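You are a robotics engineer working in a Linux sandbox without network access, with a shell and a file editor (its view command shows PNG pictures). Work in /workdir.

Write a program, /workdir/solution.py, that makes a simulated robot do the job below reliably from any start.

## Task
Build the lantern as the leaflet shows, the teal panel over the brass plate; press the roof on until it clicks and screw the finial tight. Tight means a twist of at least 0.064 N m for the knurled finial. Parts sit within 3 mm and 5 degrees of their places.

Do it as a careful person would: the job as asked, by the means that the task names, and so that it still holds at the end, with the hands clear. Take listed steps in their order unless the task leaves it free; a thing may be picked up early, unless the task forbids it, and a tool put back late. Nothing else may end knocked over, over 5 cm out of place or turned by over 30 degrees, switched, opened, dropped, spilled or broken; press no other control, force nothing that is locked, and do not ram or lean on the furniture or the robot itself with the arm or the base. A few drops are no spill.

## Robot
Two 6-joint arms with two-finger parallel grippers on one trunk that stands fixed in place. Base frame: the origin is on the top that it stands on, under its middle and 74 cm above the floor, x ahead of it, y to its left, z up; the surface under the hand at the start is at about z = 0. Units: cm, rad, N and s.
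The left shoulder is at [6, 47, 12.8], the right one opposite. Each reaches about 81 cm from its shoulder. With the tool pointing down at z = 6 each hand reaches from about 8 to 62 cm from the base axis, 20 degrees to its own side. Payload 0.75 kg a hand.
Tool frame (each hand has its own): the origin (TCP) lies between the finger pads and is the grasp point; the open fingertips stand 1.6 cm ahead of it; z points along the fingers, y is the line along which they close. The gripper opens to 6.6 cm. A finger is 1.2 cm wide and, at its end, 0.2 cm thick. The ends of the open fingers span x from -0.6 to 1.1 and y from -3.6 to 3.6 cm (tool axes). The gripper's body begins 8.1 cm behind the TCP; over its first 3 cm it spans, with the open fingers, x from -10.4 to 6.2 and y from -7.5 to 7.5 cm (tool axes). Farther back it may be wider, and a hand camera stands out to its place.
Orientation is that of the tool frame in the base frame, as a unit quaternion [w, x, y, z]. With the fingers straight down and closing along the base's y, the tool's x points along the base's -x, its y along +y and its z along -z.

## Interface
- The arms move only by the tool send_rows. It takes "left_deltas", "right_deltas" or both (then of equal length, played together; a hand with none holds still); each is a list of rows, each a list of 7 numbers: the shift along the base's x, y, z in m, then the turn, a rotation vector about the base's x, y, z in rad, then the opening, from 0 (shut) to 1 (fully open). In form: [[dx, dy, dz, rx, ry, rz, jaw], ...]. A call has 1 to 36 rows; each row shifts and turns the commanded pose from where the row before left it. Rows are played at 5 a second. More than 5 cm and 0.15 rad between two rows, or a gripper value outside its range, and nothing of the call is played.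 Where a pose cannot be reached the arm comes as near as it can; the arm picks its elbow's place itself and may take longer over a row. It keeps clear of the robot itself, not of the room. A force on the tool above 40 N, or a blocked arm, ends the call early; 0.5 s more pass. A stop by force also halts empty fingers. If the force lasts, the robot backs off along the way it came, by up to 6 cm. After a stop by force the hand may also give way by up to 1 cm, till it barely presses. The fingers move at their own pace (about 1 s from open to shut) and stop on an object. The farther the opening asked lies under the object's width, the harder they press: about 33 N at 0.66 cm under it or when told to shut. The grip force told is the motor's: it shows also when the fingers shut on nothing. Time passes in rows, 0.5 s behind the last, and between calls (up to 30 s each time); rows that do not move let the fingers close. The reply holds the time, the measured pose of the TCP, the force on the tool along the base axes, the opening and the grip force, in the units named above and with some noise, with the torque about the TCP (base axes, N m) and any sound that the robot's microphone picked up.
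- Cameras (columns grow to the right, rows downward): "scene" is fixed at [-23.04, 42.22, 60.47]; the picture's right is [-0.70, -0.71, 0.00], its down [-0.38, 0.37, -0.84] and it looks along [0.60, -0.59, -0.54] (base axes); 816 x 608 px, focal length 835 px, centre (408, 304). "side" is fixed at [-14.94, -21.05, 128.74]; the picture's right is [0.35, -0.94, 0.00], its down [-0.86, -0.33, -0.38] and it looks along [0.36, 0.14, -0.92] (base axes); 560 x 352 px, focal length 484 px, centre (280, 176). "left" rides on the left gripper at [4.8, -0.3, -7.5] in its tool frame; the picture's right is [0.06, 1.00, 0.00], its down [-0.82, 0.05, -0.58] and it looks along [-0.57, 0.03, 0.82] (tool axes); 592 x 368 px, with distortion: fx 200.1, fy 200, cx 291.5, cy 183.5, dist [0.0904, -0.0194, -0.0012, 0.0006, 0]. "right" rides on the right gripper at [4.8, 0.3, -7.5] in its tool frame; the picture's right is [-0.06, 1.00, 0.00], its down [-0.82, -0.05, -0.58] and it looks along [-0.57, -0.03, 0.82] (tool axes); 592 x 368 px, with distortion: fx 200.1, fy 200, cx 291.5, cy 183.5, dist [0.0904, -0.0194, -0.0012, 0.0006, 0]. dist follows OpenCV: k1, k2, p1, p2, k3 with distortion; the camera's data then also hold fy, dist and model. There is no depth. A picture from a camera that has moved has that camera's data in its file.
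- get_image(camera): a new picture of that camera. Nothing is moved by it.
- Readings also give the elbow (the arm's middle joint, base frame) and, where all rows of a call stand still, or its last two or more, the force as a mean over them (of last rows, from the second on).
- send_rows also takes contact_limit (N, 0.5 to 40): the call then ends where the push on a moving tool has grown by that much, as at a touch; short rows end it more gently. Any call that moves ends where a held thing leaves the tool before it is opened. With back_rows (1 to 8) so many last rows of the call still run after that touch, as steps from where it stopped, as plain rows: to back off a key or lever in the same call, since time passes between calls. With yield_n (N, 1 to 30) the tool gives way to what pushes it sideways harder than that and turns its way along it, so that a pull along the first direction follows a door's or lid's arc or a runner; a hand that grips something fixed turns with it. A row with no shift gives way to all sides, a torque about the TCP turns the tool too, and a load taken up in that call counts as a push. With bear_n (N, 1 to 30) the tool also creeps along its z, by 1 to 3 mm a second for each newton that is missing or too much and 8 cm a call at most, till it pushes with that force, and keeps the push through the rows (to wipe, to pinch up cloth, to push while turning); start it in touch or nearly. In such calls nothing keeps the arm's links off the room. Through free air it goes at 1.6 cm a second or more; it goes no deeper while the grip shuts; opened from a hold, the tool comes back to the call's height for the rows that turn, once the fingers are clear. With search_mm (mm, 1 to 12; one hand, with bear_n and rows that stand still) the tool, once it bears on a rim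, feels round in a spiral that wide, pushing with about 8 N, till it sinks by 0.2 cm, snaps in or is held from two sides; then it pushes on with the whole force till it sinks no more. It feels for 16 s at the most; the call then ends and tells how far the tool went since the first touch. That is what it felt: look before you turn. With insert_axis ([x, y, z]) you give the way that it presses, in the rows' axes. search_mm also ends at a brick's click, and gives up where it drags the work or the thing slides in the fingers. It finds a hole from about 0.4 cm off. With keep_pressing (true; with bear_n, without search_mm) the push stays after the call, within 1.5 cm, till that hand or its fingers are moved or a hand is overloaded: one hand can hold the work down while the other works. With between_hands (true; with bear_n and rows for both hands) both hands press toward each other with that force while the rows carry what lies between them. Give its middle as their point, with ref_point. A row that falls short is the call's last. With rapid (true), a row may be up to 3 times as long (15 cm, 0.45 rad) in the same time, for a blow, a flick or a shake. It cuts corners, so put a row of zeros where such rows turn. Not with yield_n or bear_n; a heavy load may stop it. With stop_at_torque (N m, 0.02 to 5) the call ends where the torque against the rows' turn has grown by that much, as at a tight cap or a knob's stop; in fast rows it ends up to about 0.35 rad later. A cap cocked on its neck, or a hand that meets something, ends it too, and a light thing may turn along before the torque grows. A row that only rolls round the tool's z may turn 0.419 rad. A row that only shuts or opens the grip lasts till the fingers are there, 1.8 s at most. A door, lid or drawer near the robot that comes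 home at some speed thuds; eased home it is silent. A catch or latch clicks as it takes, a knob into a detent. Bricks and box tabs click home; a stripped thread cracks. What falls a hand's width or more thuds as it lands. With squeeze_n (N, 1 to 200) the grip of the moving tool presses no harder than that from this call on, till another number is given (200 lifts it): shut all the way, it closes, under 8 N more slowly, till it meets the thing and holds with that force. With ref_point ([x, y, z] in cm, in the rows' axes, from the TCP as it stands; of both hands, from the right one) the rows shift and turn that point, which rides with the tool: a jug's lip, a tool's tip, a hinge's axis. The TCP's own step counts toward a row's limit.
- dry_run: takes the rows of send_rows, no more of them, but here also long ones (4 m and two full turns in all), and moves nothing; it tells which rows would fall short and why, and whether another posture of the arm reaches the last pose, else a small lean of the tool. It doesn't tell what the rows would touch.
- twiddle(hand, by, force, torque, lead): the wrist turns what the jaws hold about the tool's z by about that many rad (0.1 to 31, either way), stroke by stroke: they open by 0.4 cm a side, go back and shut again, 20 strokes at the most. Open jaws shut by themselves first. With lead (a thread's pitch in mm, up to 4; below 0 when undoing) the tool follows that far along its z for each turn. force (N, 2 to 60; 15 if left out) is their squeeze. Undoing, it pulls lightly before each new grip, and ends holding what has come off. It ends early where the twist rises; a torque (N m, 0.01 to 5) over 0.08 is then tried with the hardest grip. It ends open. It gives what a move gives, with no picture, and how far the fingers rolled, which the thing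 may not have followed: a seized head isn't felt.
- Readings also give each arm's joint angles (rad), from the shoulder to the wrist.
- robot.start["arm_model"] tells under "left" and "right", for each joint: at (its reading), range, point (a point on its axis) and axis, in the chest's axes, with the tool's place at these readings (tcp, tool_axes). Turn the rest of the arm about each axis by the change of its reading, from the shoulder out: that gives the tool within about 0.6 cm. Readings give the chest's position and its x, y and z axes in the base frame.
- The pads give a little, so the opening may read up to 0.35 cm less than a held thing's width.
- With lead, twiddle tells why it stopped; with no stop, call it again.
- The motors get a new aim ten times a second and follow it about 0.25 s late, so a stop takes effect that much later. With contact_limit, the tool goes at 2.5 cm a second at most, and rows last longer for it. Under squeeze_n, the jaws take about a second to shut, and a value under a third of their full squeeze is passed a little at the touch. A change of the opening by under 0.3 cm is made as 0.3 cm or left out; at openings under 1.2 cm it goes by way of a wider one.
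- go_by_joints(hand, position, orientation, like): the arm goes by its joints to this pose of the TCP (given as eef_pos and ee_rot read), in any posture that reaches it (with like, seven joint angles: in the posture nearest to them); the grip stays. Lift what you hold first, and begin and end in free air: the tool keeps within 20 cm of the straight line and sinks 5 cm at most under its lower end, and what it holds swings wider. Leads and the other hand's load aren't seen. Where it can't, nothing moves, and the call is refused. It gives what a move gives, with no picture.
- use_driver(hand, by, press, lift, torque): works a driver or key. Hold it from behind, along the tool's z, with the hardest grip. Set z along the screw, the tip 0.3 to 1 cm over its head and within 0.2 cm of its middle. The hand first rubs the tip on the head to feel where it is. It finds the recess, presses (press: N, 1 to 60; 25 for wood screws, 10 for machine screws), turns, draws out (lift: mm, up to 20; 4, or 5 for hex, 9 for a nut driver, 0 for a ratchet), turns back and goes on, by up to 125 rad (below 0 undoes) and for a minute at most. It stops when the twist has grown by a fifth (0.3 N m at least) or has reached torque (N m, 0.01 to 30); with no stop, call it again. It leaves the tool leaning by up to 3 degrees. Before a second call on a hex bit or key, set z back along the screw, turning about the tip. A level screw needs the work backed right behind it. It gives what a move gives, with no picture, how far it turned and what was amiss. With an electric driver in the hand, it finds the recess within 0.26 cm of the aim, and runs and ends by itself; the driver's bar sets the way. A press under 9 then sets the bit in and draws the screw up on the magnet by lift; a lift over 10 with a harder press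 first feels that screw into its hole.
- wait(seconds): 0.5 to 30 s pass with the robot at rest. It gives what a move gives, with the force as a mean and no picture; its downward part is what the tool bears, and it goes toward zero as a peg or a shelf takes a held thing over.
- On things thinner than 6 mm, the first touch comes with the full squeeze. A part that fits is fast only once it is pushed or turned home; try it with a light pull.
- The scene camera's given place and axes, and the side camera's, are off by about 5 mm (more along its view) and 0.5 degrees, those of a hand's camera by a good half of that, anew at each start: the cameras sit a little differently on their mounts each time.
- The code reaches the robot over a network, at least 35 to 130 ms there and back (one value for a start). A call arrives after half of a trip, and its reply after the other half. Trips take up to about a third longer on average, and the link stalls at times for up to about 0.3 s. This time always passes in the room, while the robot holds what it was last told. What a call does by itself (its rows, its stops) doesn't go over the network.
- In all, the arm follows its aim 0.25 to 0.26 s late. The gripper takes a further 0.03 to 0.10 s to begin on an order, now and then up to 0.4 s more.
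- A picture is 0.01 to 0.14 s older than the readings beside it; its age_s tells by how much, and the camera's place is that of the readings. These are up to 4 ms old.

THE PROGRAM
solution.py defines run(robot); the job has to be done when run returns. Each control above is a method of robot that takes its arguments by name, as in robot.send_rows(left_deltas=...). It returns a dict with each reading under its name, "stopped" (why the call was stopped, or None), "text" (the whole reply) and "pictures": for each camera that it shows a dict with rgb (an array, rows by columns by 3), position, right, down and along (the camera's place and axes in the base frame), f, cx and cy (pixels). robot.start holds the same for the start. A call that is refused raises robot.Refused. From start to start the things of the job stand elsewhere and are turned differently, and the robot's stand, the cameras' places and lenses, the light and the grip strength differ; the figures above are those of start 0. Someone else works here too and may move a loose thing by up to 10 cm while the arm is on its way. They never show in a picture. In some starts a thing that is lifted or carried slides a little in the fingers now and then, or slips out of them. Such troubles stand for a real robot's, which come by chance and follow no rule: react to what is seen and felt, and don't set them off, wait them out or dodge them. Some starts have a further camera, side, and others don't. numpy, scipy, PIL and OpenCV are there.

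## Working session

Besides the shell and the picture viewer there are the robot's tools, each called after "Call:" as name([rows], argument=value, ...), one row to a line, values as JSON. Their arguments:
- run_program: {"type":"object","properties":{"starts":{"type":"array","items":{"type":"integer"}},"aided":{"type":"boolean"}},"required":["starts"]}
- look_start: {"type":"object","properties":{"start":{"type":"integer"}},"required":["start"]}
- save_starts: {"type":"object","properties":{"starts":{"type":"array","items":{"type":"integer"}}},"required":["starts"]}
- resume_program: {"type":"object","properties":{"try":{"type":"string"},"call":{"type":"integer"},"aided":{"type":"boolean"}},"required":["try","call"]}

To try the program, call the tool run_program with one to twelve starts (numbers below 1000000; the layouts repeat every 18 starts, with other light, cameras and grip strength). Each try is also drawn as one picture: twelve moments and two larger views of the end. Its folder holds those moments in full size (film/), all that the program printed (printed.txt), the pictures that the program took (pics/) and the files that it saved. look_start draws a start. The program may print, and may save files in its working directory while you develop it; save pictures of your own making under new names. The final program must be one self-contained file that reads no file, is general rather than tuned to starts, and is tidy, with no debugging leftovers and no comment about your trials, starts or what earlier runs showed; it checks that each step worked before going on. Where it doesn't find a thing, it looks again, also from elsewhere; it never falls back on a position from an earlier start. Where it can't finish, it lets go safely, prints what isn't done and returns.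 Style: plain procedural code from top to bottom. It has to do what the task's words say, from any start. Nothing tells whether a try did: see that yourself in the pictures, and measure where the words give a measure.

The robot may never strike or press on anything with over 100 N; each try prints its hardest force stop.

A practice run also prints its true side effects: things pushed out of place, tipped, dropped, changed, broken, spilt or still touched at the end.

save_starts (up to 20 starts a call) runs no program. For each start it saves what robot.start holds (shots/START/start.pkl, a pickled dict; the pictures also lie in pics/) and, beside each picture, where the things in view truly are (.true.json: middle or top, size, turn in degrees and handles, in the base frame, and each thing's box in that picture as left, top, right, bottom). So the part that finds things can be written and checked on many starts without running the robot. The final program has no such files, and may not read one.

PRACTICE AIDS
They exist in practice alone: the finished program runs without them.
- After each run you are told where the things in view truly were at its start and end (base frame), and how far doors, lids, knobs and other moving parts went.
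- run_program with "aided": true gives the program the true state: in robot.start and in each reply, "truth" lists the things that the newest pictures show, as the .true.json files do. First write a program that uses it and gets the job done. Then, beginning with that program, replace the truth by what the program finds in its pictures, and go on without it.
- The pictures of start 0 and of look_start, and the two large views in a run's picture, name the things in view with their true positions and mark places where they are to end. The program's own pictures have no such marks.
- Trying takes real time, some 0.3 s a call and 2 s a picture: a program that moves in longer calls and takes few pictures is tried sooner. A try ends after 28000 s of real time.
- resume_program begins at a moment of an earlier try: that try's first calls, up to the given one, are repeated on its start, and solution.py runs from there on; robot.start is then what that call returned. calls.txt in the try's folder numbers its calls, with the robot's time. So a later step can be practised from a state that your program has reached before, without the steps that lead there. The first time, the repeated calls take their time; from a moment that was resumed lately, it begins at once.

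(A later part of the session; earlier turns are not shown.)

View /workdir/tmp/m0.png

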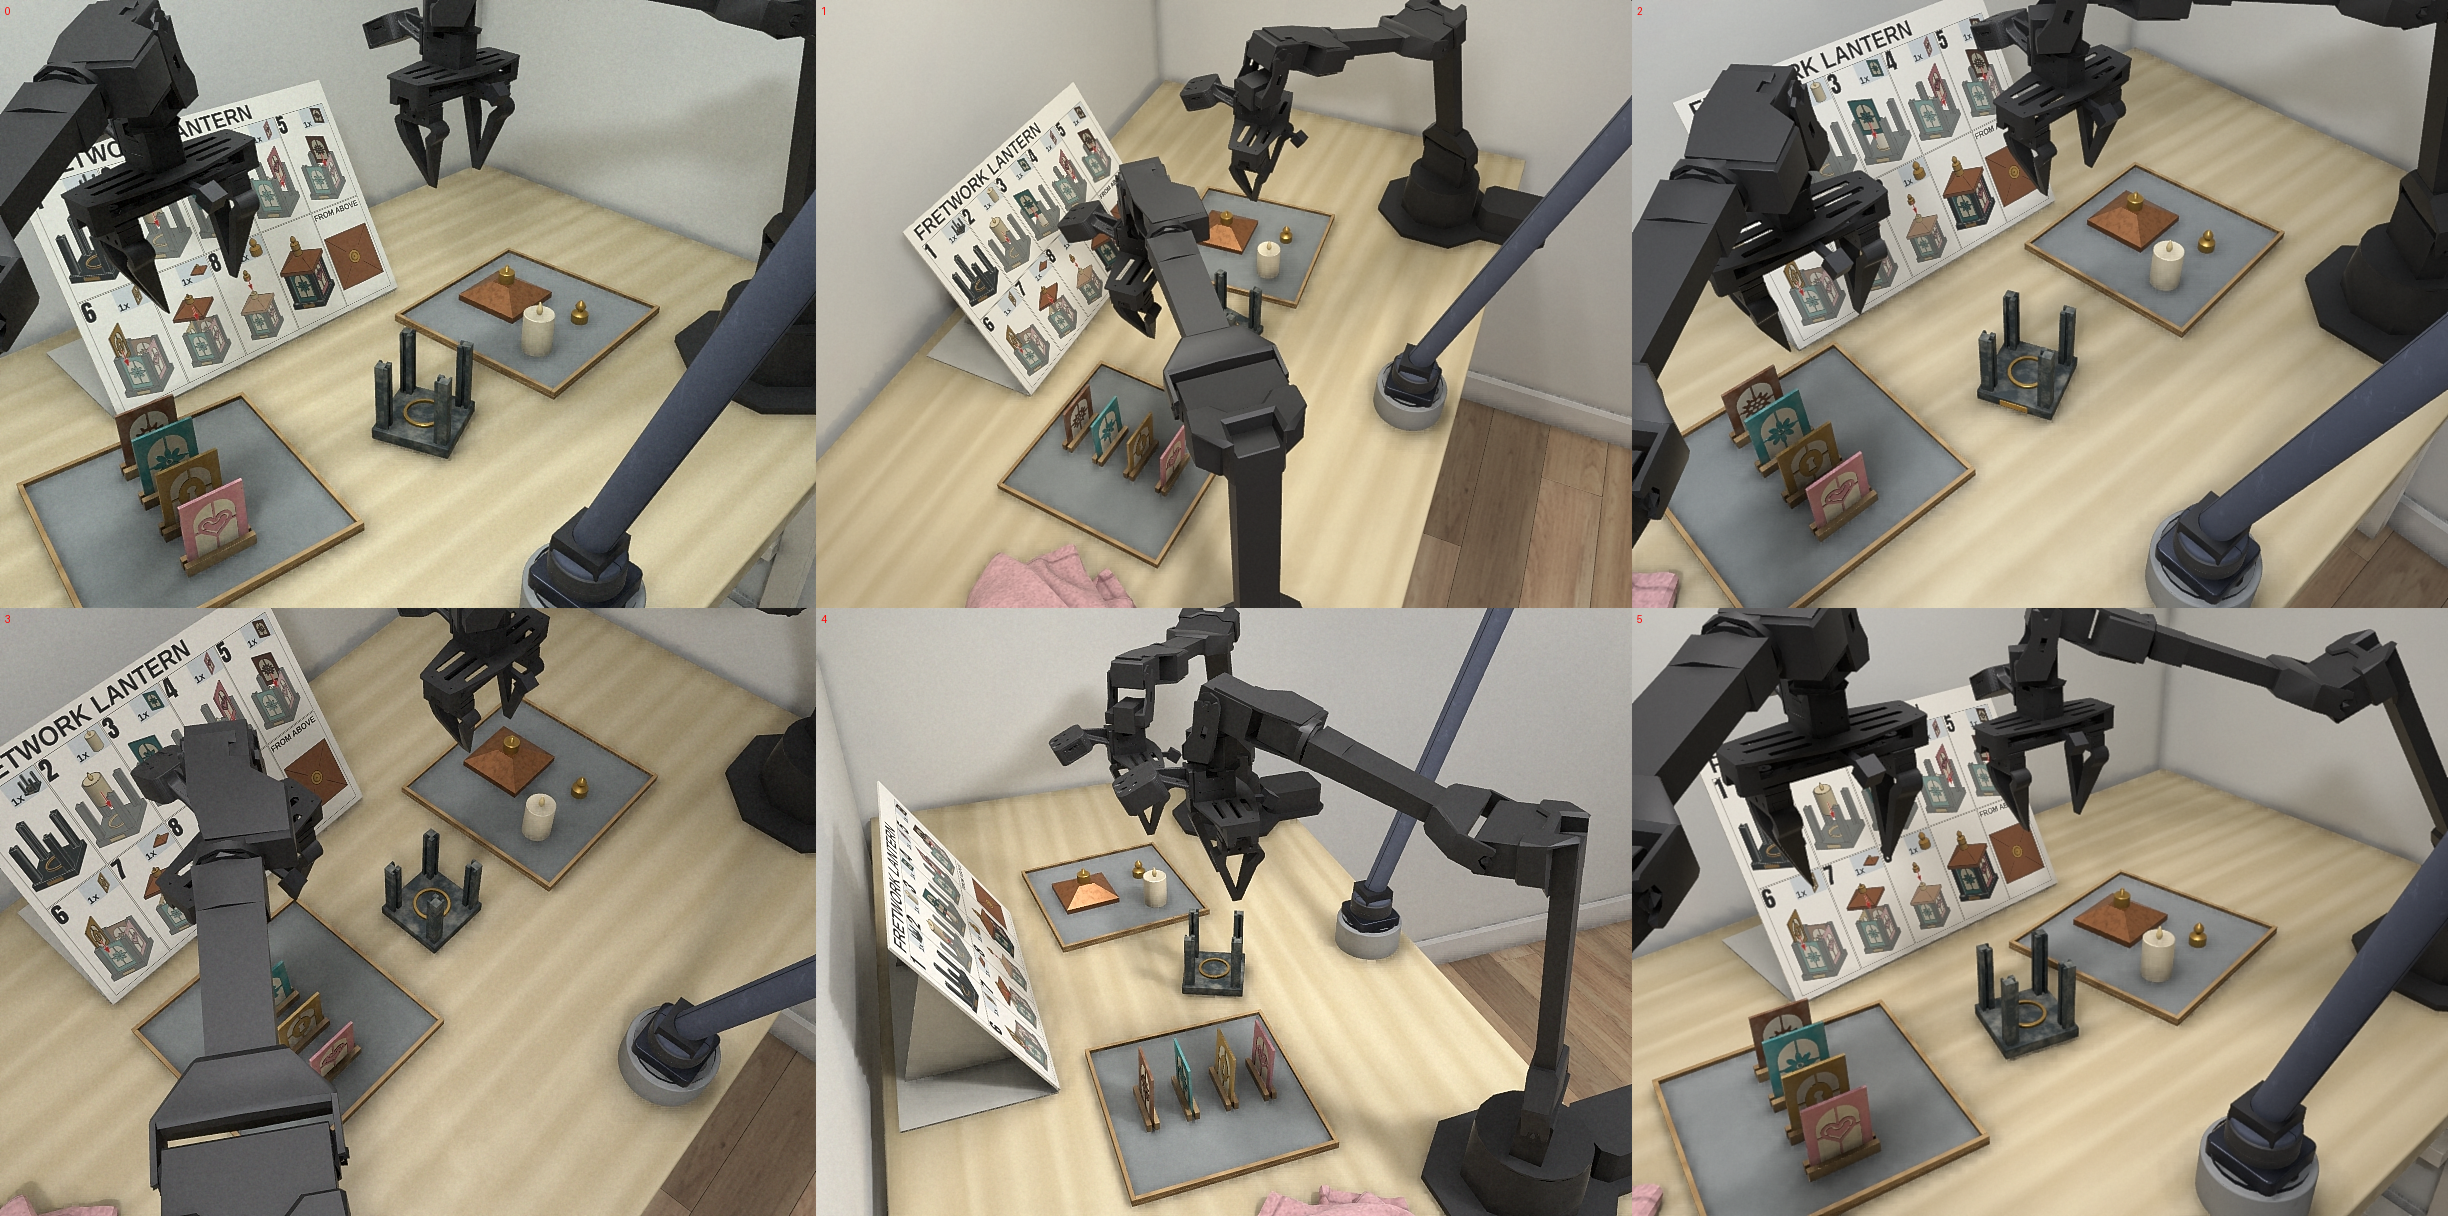

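View /workdir/tmp/m1.png

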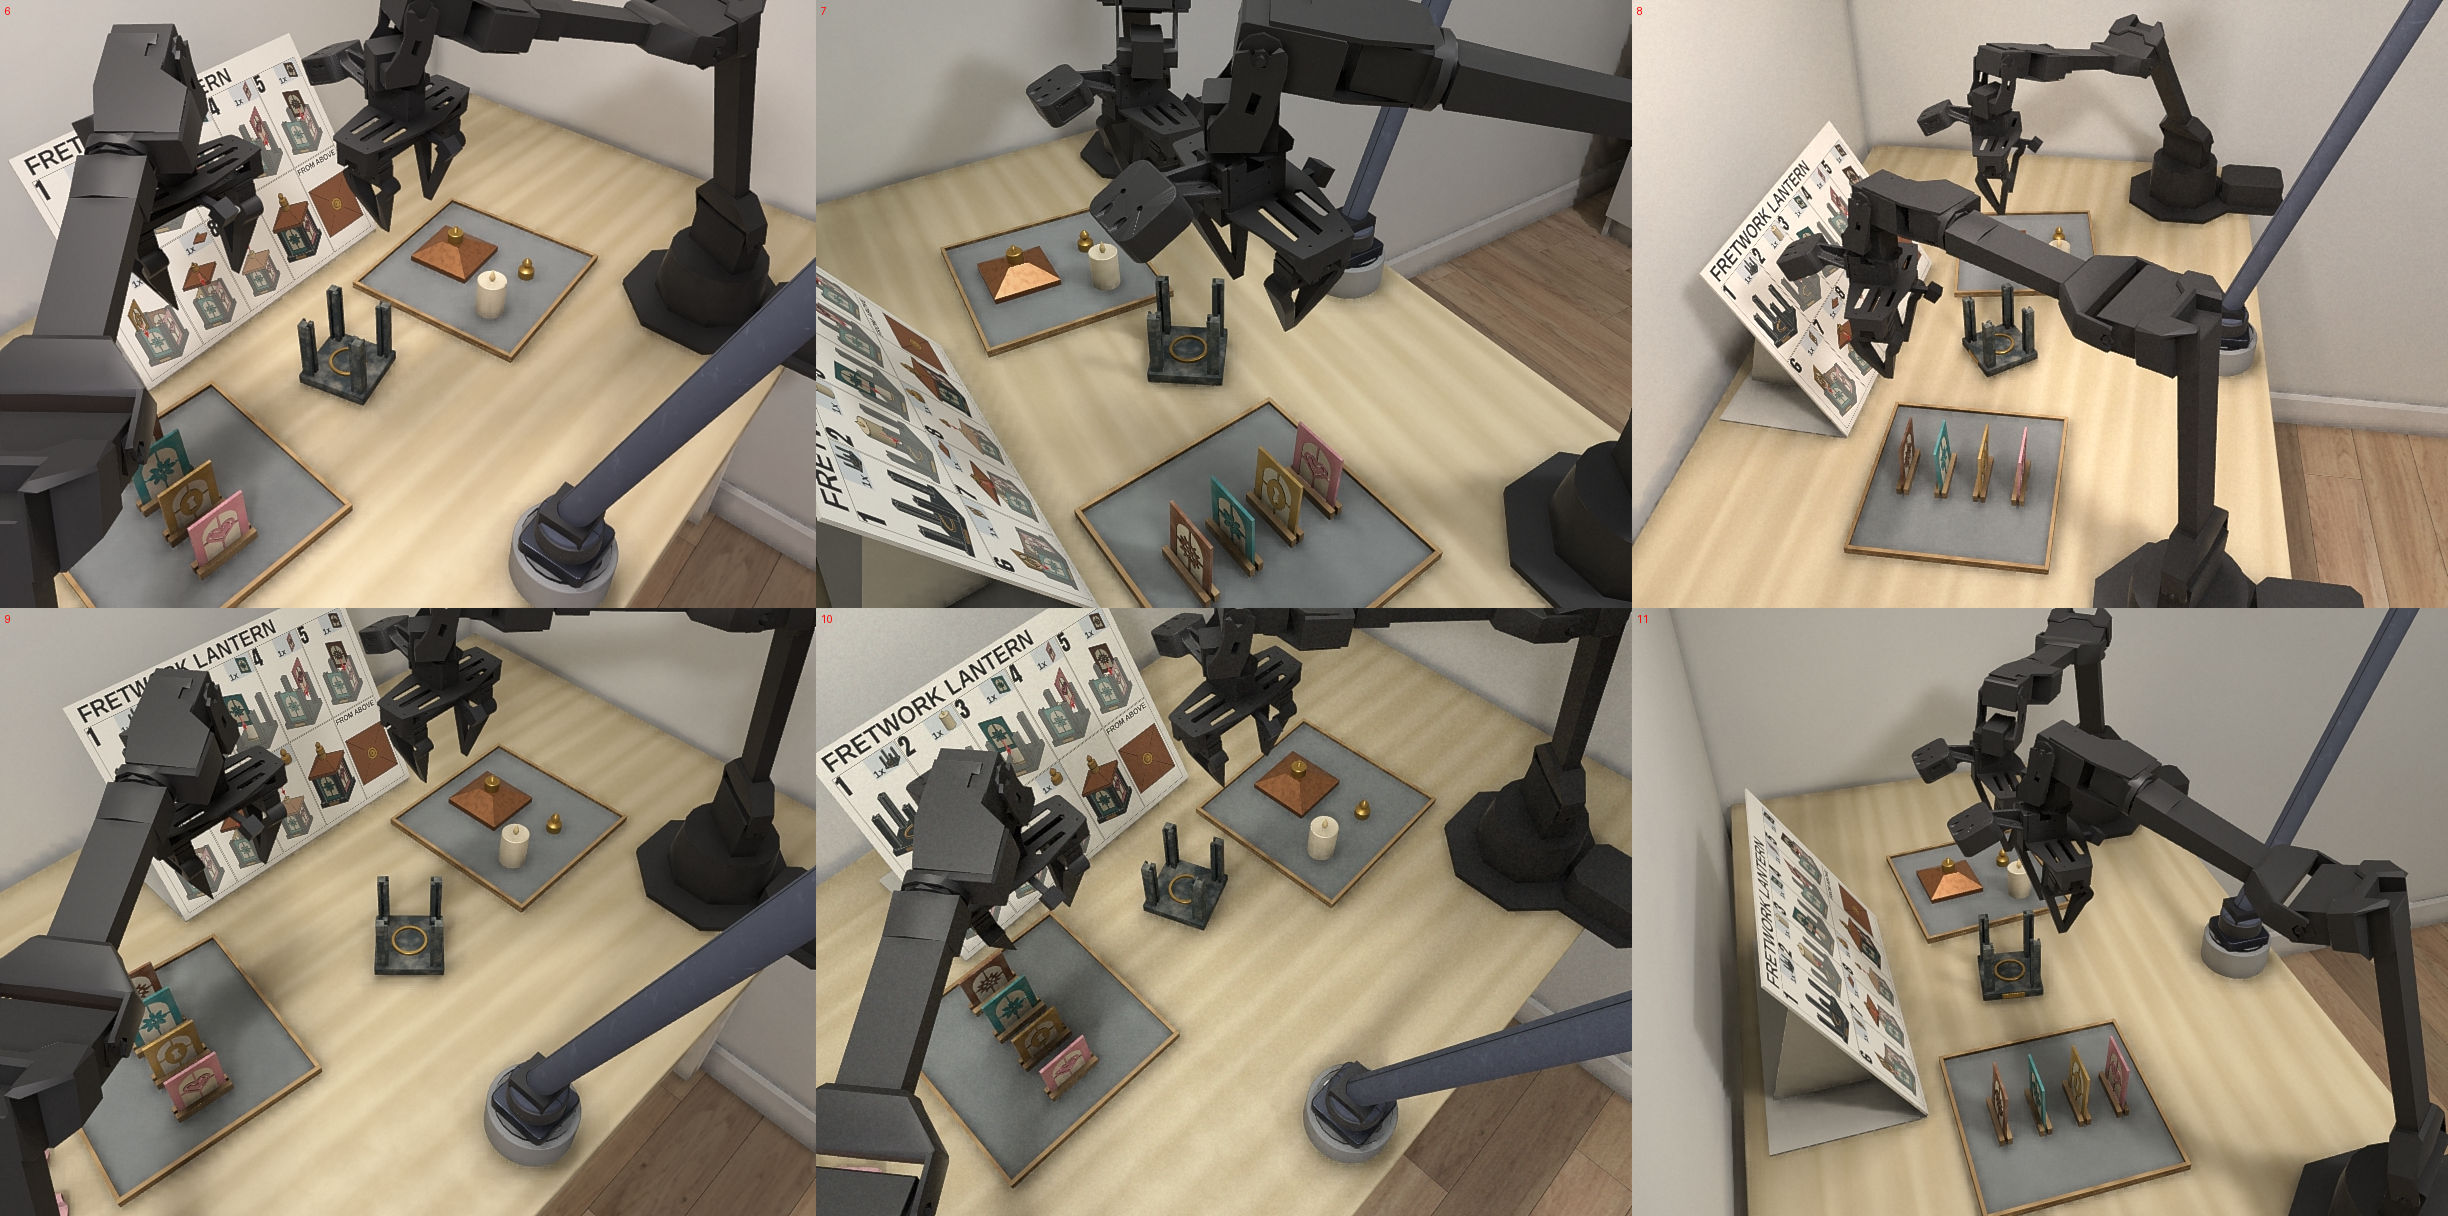

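View /workdir/tmp/m2.png

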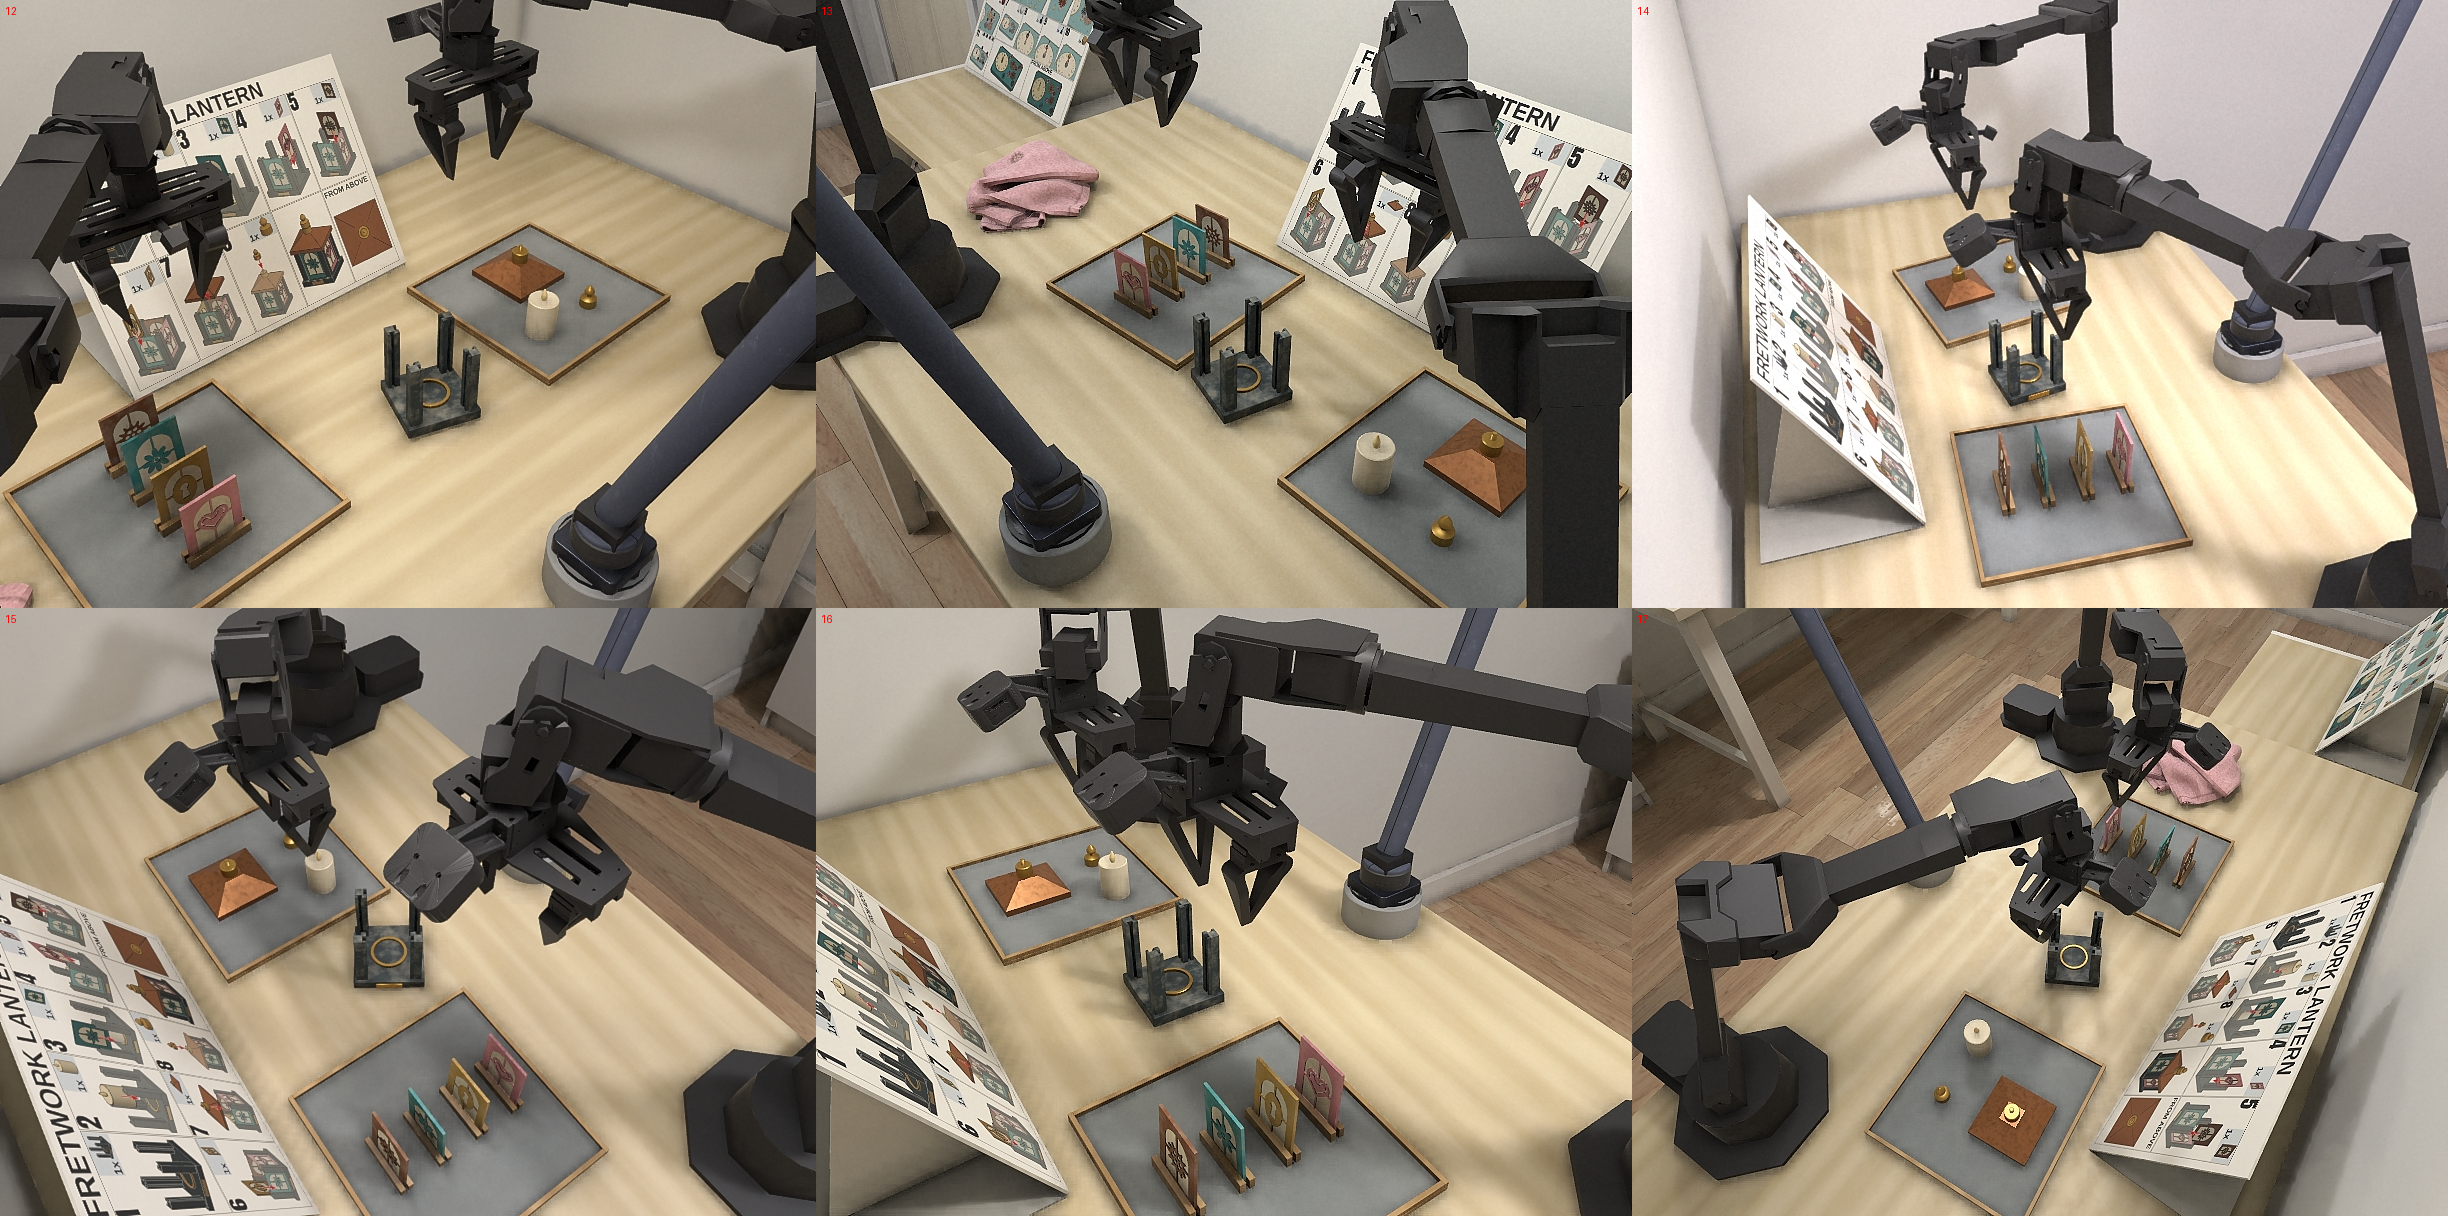

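```bash
cd /workdir; python3 -c "
import json,glob,pickle
import numpy as np
T={}
for s in range(18):
    th={}
    for f in glob.glob(f'shots/{s}/pics/*.true.json'):
        for t in json.load(open(f))['things']:
            th[t['name']]=t
    T[s]=th
names=sorted({n for s in T for n in T[s]})
print(names)
for n in names:
    if 'shirt' in n: continue
    print(n, T[0].get(n,{}).get('size'))
    print('   ',' | '.join('%d:%.1f %.1f %d'%(s,*T[s][n]['centre'][:2],T[s][n].get('yaw',0)) for s in T if n in T[s]))
    print('   ', {(tuple(T[s][n]['size']),tuple(T[s][n]['foot_top_z']),T[s][n]['tilt']) for s in T if n in T[s]})
for s in range(18):
    d=pickle.load(open(f'shots/{s}/start.pkl','rb'))
    p=d['pictures']
    print(s,d['left_eef_pos'],d['right_eef_pos'],d['chest position'],p['scene']['position'],p['scene']['f'],p['left']['f'],p['right']['f'],p['side']['position'] if 'side' in p else None)
"
```

```text
['battery candle', 'brown lantern panel', 'fretwork lantern leaflet', 'gold lantern panel', 'knurled finial', 'lantern frame', 'lantern roof', 'lantern tray', 'panel tray', 'pink lantern panel', 'pink t-shirt', 'teal lantern panel']
battery candle [3.8, 3.8, 6.7]
    0:27.1 -28.5 -86 | 1:28.9 -18.4 -87 | 2:28.2 -29.1 -85 | 3:30.0 -17.1 -91 | 4:28.6 -21.1 -84 | 5:27.4 -17.6 -80 | 6:27.0 -26.2 -86 | 7:28.6 -16.1 -94 | 8:27.3 -18.0 -80 | 9:27.5 -28.6 -88 | 10:26.4 -27.2 -89 | 11:27.1 -24.9 -84 | 12:27.3 -23.4 -90 | 13:27.9 -14.6 -87 | 14:26.1 -26.8 -79 | 15:27.1 -13.0 -90 | 16:26.7 -23.4 -91 | 17:28.6 -23.4 -87
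    {((3.8, 3.8, 6.7), (0.6, 7.3), 0)}
brown lantern panel [5.9, 0.3, 7.9]
    0:41.5 15.9 -98 | 1:41.1 23.7 -95 | 2:43.0 19.8 -90 | 3:41.8 23.9 -92 | 4:42.6 22.9 -91 | 5:40.9 23.7 -98 | 6:41.0 18.8 -95 | 7:41.6 27.7 -86 | 8:41.7 30.0 -89 | 9:41.6 22.8 -96 | 10:41.1 18.0 -91 | 11:42.7 20.3 -90 | 12:41.2 24.7 -88 | 13:41.2 27.0 -82 | 14:41.7 15.4 -94 | 15:41.9 23.9 -91 | 16:42.7 21.4 -90 | 17:40.8 23.3 -90
    {((5.9, 0.3, 7.9), (0.6, 8.5), 2)}
fretwork lantern leaflet [42.0, 19.3, 26.5]
    0:59.8 -5.7 -90 | 1:60.5 -0.8 -92 | 2:59.6 -10.2 -90 | 3:61.1 14.3 -91 | 4:61.6 -5.0 -90 | 5:60.7 -2.4 -87 | 6:60.0 -9.3 -89 | 7:60.3 5.6 -88 | 8:60.5 3.1 -93 | 9:60.0 -9.7 -89 | 10:58.5 -2.9 -88 | 11:60.7 -4.4 -90 | 12:59.7 -0.1 -89 | 13:60.9 3.5 -88 | 14:61.4 -4.0 -90 | 15:59.5 2.5 -92 | 16:60.4 -4.5 -90 | 17:60.4 -7.0 -93
    {((42.0, 19.3, 26.5), (0.0, 26.5), 0)}
gold lantern panel [5.9, 0.3, 7.9]
    0:31.6 17.3 -98 | 1:31.2 24.5 -95 | 2:33.0 19.7 -90 | 3:31.8 24.3 -92 | 4:32.6 23.0 -91 | 5:31.0 25.1 -98 | 6:31.1 19.6 -95 | 7:31.7 26.9 -86 | 8:31.7 29.9 -89 | 9:31.6 23.8 -96 | 10:31.1 18.3 -91 | 11:32.7 20.4 -90 | 12:31.2 24.4 -88 | 13:31.3 25.6 -82 | 14:31.8 16.0 -94 | 15:31.9 24.0 -91 | 16:32.7 21.5 -90 | 17:30.8 23.3 -90
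    {((5.9, 0.3, 7.9), (0.6, 8.5), 2)}
knurled finial [2.2, 2.2, 3.1]
    0:27.1 -37.5 -86 | 1:28.8 -27.4 -87 | 2:28.6 -38.1 -85 | 3:29.3 -26.1 -91 | 4:28.9 -30.1 -84 | 5:28.4 -26.5 -80 | 6:27.2 -35.2 -86 | 7:27.4 -25.0 -94 | 8:28.3 -27.0 -80 | 9:27.3 -37.6 -88 | 10:26.2 -36.2 -89 | 11:27.5 -33.9 -84 | 12:26.8 -32.4 -90 | 13:27.8 -23.6 -87 | 14:27.3 -35.7 -79 | 15:26.6 -22.0 -90 | 16:26.1 -32.4 -91 | 17:28.6 -32.4 -87
    {((2.2, 2.2, 3.1), (0.6, 3.7), 0)}
lantern frame [8.8, 8.9, 9.6]
    0:26.9 -8.7 23 | 1:29.9 -2.0 -14 | 2:28.4 -5.2 -155 | 3:32.4 1.4 88 | 4:26.0 0.7 66 | 5:30.5 0.4 -15 | 6:34.2 -6.3 104 | 7:26.7 2.6 -37 | 8:34.1 4.1 127 | 9:26.4 -7.3 46 | 10:34.9 -9.0 22 | 11:34.3 -5.1 171 | 12:27.4 -4.4 71 | 13:27.1 4.7 167 | 14:32.9 -5.5 -173 | 15:26.7 2.4 145 | 16:30.1 -1.8 -4 | 17:33.1 -3.1 -153
    {((8.8, 8.9, 9.6), (0.0, 9.6), 0)}
lantern roof [9.0, 9.0, 5.2]
    0:37.5 -34.9 -86 | 1:39.2 -24.9 -87 | 2:38.8 -35.1 -85 | 3:39.9 -24.3 -91 | 4:39.2 -27.1 -84 | 5:38.4 -22.8 -80 | 6:37.5 -32.4 -86 | 7:38.1 -23.8 -94 | 8:38.4 -23.3 -80 | 9:37.7 -35.2 -88 | 10:36.6 -34.0 -89 | 11:37.8 -30.9 -84 | 12:37.3 -30.3 -90 | 13:38.2 -21.1 -87 | 14:37.2 -31.8 -79 | 15:37.1 -20.0 -90 | 16:36.6 -30.6 -91 | 17:39.0 -29.9 -87
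    {((9.0, 9.0, 5.2), (0.6, 5.8), 0)}
lantern tray [25.0, 25.0, 1.1]
    0:32.9 -34.1 -86 | 1:34.7 -24.1 -87 | 2:34.3 -34.6 -85 | 3:35.4 -23.2 -91 | 4:34.6 -26.6 -84 | 5:33.8 -22.6 -80 | 6:33.0 -31.7 -86 | 7:33.6 -22.4 -94 | 8:33.8 -23.0 -80 | 9:33.2 -34.4 -88 | 10:32.1 -33.1 -89 | 11:33.2 -30.3 -84 | 12:32.8 -29.3 -90 | 13:33.7 -20.3 -87 | 14:32.6 -31.6 -79 | 15:32.6 -19.0 -90 | 16:32.1 -29.5 -91 | 17:34.4 -29.1 -87
    {((25.0, 25.0, 1.1), (0.0, 1.1), 0)}
panel tray [25.0, 25.0, 1.8]
    0:34.2 16.9 -98 | 1:33.8 24.3 -95 | 2:35.6 19.7 -90 | 3:34.5 24.2 -92 | 4:35.3 23.0 -91 | 5:33.6 24.7 -98 | 6:33.7 19.4 -95 | 7:34.3 27.1 -86 | 8:34.4 29.9 -89 | 9:34.2 23.5 -96 | 10:33.7 18.2 -91 | 11:35.4 20.4 -90 | 12:33.9 24.5 -88 | 13:33.9 26.0 -82 | 14:34.4 15.9 -94 | 15:34.5 24.0 -91 | 16:35.4 21.5 -90 | 17:33.5 23.3 -90
    {((25.0, 25.0, 1.8), (0.0, 1.8), 0)}
pink lantern panel [5.9, 0.3, 7.9]
    0:26.6 18.0 -98 | 1:26.2 25.0 -95 | 2:28.0 19.7 -90 | 3:26.8 24.5 -92 | 4:27.6 23.1 -91 | 5:26.0 25.9 -98 | 6:26.1 20.1 -95 | 7:26.7 26.6 -86 | 8:26.7 29.9 -89 | 9:26.6 24.3 -96 | 10:26.1 18.4 -91 | 11:27.7 20.5 -90 | 12:26.3 24.3 -88 | 13:26.4 24.9 -82 | 14:26.8 16.4 -94 | 15:26.9 24.1 -91 | 16:27.7 21.5 -90 | 17:25.8 23.3 -90
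    {((5.9, 0.3, 7.9), (0.6, 8.5), 2)}
teal lantern panel [5.9, 0.3, 7.9]
    0:36.8 16.6 -98 | 1:36.4 24.1 -95 | 2:38.3 19.7 -90 | 3:37.1 24.1 -92 | 4:37.9 23.0 -91 | 5:36.2 24.4 -98 | 6:36.4 19.2 -95 | 7:36.9 27.4 -86 | 8:37.0 30.0 -89 | 9:36.9 23.3 -96 | 10:36.4 18.1 -91 | 11:38.0 20.4 -90 | 12:36.5 24.6 -88 | 13:36.6 26.3 -82 | 14:37.0 15.7 -94 | 15:37.2 23.9 -91 | 16:38.0 21.5 -90 | 17:36.1 23.3 -90
    {((5.9, 0.3, 7.9), (0.6, 8.5), 2)}
0 [32.78, 13.46, 25.41] [31.08, -17.03, 27.66] [0.01, 0.01, 12.78] [-23.04  42.22  60.47] 835.2 200.1 200.1 [-14.94 -21.05 128.74]
1 [31.14, 16.95, 23.19] [27.49, -9.24, 27.2] [-0.0, -0.01, 12.79] [-4.23 81.36 96.99] 835.2 200.1 200.1 [ 7.24 -2.97 99.35]
2 [31.74, 15.68, 23.13] [32.39, -14.31, 23.11] [-0.01, -0.01, 12.82] [-16.62  38.44  73.11] 835.2 200.1 200.1 [-18.47   6.14 128.11]
3 [35.04, 22.91, 23.15] [34.35, -8.68, 23.02] [0.01, 0.0, 12.81] [-2.16 45.43 86.86] 835.2 200.1 200.1 [ -8.59   9.52 135.06]
4 [30.77, 17.54, 29.33] [33.66, -11.03, 23.0] [-0.0, -0.02, 12.81] [59.98 92.16 78.13] 835.2 200.1 200.1 [ 12.15 -12.47  99.64]
5 [28.49, 21.12, 29.54] [34.85, -6.49, 22.94] [-0.01, -0.01, 12.79] [-25.85  47.48  59.59] 835.2 200.1 200.1 [ 3.07 -2.44 97.13]
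6 [33.78, 10.79, 27.02] [27.39, -9.5, 27.06] [-0.0, 0.02, 12.81] [-14.39  41.39  72.13] 803.1 200.1 200.1 [-12.4   -3.58 130.22]
7 [33.71, 24.73, 27.89] [28.87, -2.49, 22.92] [0.0, 0.01, 12.79] [59.9  60.95 63.57] 753.8 200.1 200.1 [-15.24  -0.59 128.64]
8 [41.36, 30.28, 23.11] [34.93, -5.71, 22.94] [0.01, -0.0, 12.81] [15.12 99.02 87.17] 835.2 200.1 200.1 [ -5.13  11.9  133.54]
9 [33.87, 10.52, 23.07] [31.14, -16.96, 23.18] [0.01, 0.01, 12.83] [-17.19  35.18  79.88] 771.9 200.1 200.1 [ 52.73  -3.39 136.4 ]
10 [32.8, 13.41, 23.06] [31.72, -15.75, 23.17] [0.01, -0.0, 12.79] [-7.91 28.18 84.54] 746.8 200.1 200.1 [ 37.95 -14.12 100.11]
11 [33.6, 11.36, 25.73] [33.63, -10.99, 23.07] [-0.01, 0.0, 12.79] [59.06 84.36 85.04] 835.2 200.1 200.1 [  5.96 -11.06  98.08]
12 [36.4, 20.72, 23.16] [32.31, -14.6, 26.78] [0.02, 0.01, 12.82] [-22.55  43.3   67.71] 835.2 200.1 200.1 [ -6.14  19.02 130.74]
13 [27.65, 22.18, 29.93] [34.85, -6.69, 22.99] [-0.01, 0.01, 12.81] [-17.96 -46.81  64.88] 810.1 200.1 200.1 [-17.21 -12.24 125.22]
14 [33.95, 10.33, 23.03] [37.49, -23.81, 23.16] [-0.01, -0.01, 12.81] [58.19 86.44 77.78] 835.2 200.1 200.1 [ -3.15 -13.71  94.84]
15 [27.93, 21.78, 32.55] [35.18, -4.42, 23.01] [-0.01, 0.01, 12.8] [55.61 45.87 77.75] 726.7 200.1 200.1 [ -8.56 -14.91 127.27]
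16 [32.93, 13.17, 23.09] [33.88, -10.35, 23.01] [0.02, 0.0, 12.79] [60.75 57.98 58.25] 766.7 200.1 200.1 [-2.92 -6.05 95.75]
17 [31.54, 16.15, 23.13] [33.64, -11.12, 23.07] [-0.01, 0.01, 12.79] [ 54.57 -48.06  84.78] 585.2 200.1 200.1 [-0.18 -4.92 98.99]
```

```bash
cd /workdir; cat > tmp/crop.py <<'E'
import sys
from PIL import Image
f,x0,y0,x1,y1,k,o=sys.argv[1:8]
im=Image.open(f).convert('RGB').crop((int(x0),int(y0),int(x1),int(y1)))
im.resize((int(im.width*float(k)),int(im.height*float(k))),Image.BICUBIC).save(o)
E
python3 - <<'E'
from PIL import Image
M=Image.new('RGB',(1800,1200))
import json
for i,s in enumerate([0,2,9,13,15,16]):
    t=[t for t in json.load(open(f'/workdir/shots/{s}/pics/000_scene.true.json'))['things'] if t['name']=='lantern frame'][0]
    b=t['box'];cx,cy=(b[0]+b[2])//2,(b[1]+b[3])//2
    im=Image.open(f'/workdir/shots/{s}/pics/000_scene.png').convert('RGB').crop((cx-75,cy-75,cx+75,cy+75)).resize((600,600),Image.BICUBIC)
    M.paste(im,((i%3)*600,(i//3)*600))
M.save('/workdir/tmp/a.png')
E
```

```text
(no output)
```

View /workdir/tmp/a.png

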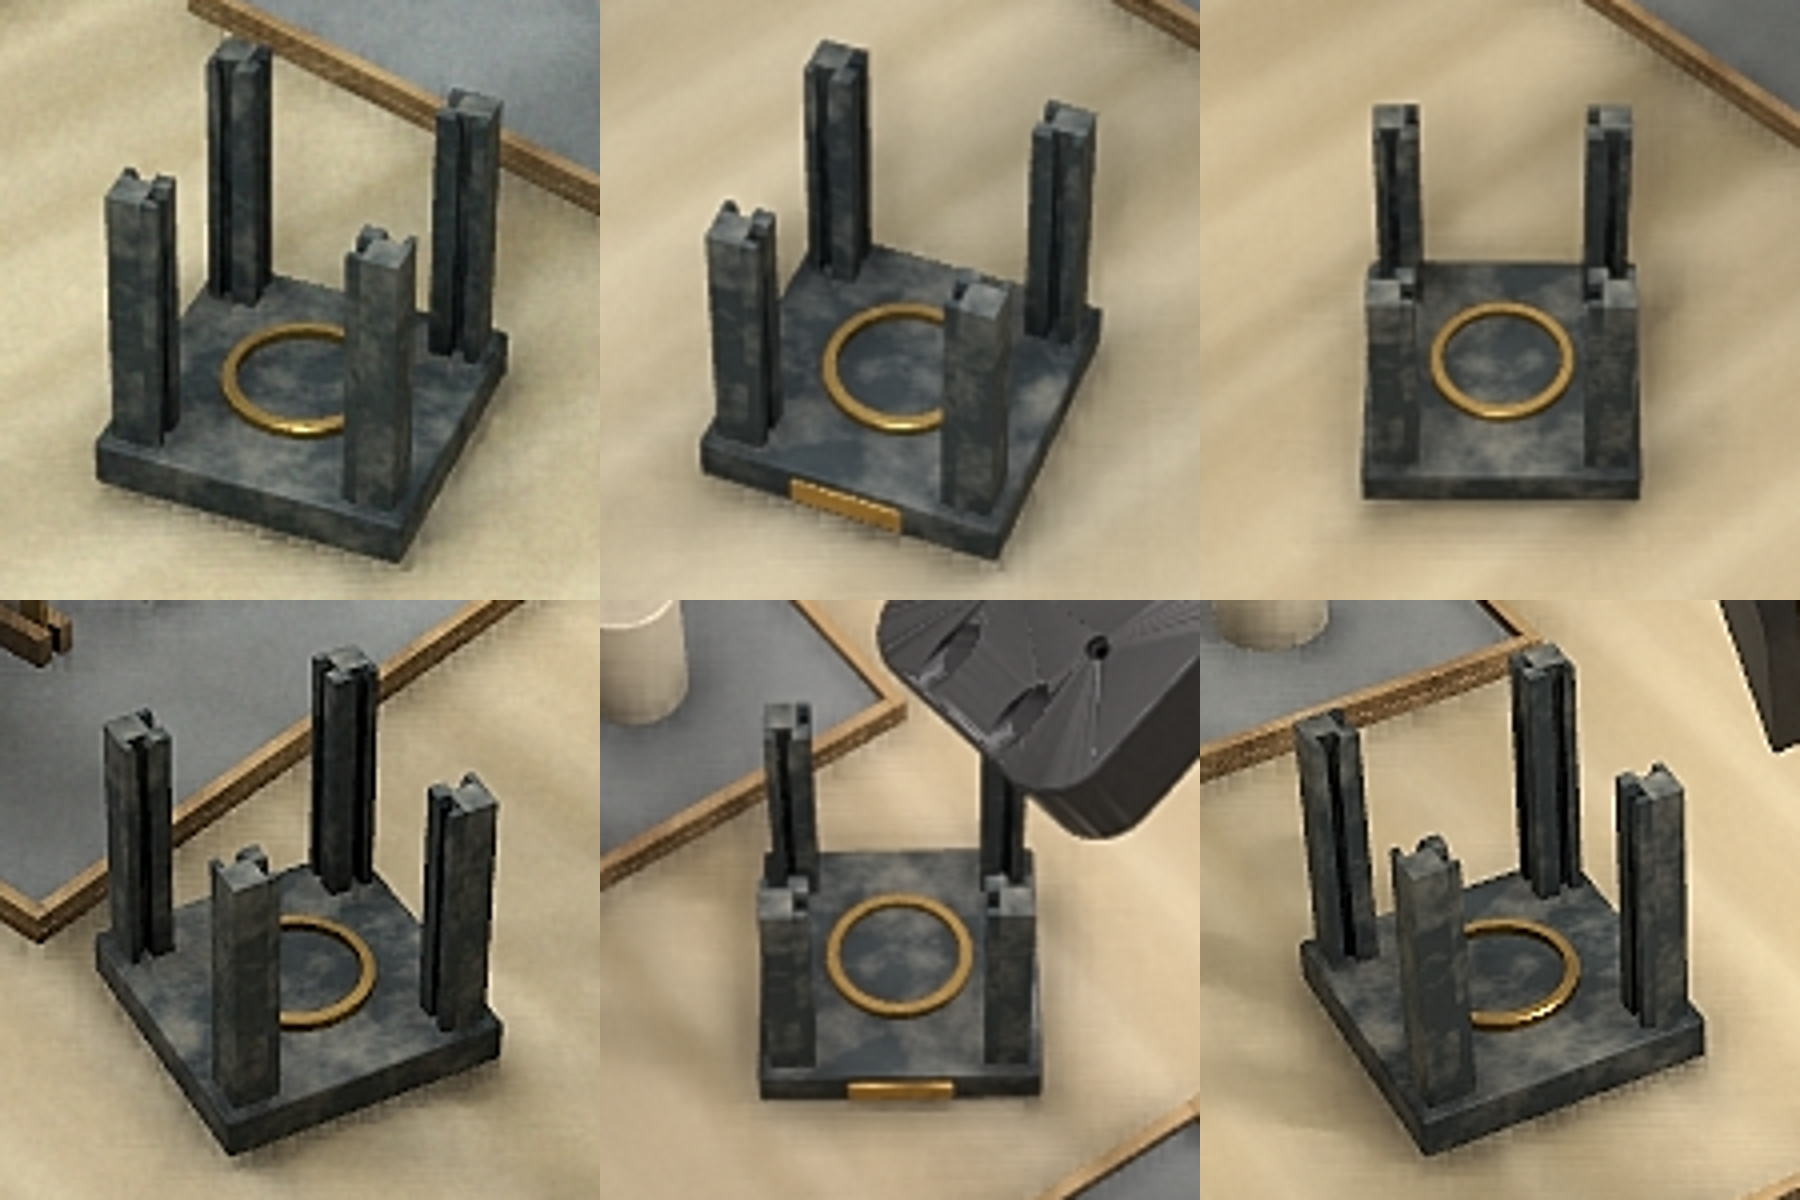

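Call:
look_start(start=2)

```text
t: 0.0
left_eef_pos: [31.74, 15.68, 23.13]
left_ee_rot: [-0.004, 0.001, 1.0, 0.004]
left_contact_force: [-0.3, -0.5, 0.8]
left_moment: [0.06, -0.01, 0.03]
left_width: 6.61
left_grasp_force: 0.1
left_joint angles: [0.881, 0.166, 0.0, 1.347, 0.002, 1.639, 0.88]
left_elbow: [12.89, 38.6, 41.4]
right_eef_pos: [32.39, -14.31, 23.11]
right_ee_rot: [-0.003, 0.0, 1.0, -0.005]
right_contact_force: [0.2, 0.4, 0.4]
right_moment: [0.0, 0.03, 0.02]
right_width: 6.61
right_grasp_force: 0.0
right_joint angles: [0.892, 0.22, 0.0, 1.274, 0.0, 1.662, 0.89]
right_elbow: [13.8, -37.41, 40.81]
chest position: [-0.01, -0.01, 12.82]
chest axes: [[1.0, 0.0, 0.0], [0.0, 1.0, 0.0], [0.0, 0.0, 1.0]]
pictures: runs/002_start2/pics/000_scene.png, runs/002_start2/pics/000_right.png, runs/002_start2/pics/000_left.png, runs/002_start2/pics/000_side.png
```

```bash
cd /workdir; cat > solution.py <<'E'
import numpy as np, pickle, time
from scipy.spatial.transform import Rotation as Rot

def pose(r,h):
    q=r[h+'_ee_rot']
    return np.array(r[h+'_eef_pos'],float), Rot.from_quat([q[1],q[2],q[3],q[0]]).as_matrix()
def down(yaw,pitch=0):
    return Rot.from_euler('z',yaw,degrees=True).as_matrix()@Rot.from_euler('y',pitch,degrees=True).as_matrix()@np.diag([-1.,1,-1])
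def run(robot):
    st={'r':robot.start}
    cmd={h:pose(robot.start,h) for h in('left','right')}
    def go(h,p,R,jaw=1.0):
        p=np.array(p,float)
        p0,R0=cmd[h]
        d=p-p0; w=Rot.from_matrix(R@R0.T).as_rotvec()
        n=int(max(1,np.ceil(np.linalg.norm(d)/3),np.ceil(np.linalg.norm(w)/0.14)))
        rows=[[*(d/n/100),*(w/n),jaw]]*n
        r=robot.send_rows(**{h+'_deltas':[list(map(float,x)) for x in rows]})
        cmd[h]=(p,R)
        pp,RR=pose(r,h)
        print(h,'t',r['t'],'goal',p,'err',np.round(pp-p,2),np.round(np.degrees(Rot.from_matrix(RR@R.T).as_rotvec()),2),r['stopped'],list(r['pictures']),r[h+'_contact_force'])
        return r
    def pic(c):
        r=robot.get_image(camera=c)
        print(c,r.get('t'),list(r.keys()) if not st.get('k') else '')
        st['k']=1
        return r
    print([m for m in dir(robot) if not m.startswith('_')])
    r=go('left',[28,32,28],down(0)); print(r['text'])
    r=go('right',[25,-35,28],down(0))
    r=pic('scene'); print(r['text']); print(r.get('truth'))
    pic('left');pic('right')
    # leaflet
    go('right',[33,-17,22],down(180-90*2,-60))
    pic('right')
    go('right',[38,-17,24],down(0,-85))
    pic('right')
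    go('right',[38,-2,24],down(0,-85))
    pic('right')
    go('right',[30,-5,20],down(0,0))
    pic('right')
    go('right',[28,-5,13],down(0,0))
    pic('right')
    go('right',[28,-5,13],down(0,-25))
    pic('right')
    go('right',[36,-35,10],down(0,0))
    pic('right')
    go('right',[28,-36,10],down(0,0))
    pic('right')
    go('right',[25,-35,28],down(0))
    go('left',[28,20,14],down(0));pic('left')
    go('left',[28,20,14],down(90));pic('left')
    go('left',[28,20,14],down(0));
    go('left',[28,20,14],down(-90));pic('left')
    pic('scene')
E
```

```text
(no output)
```

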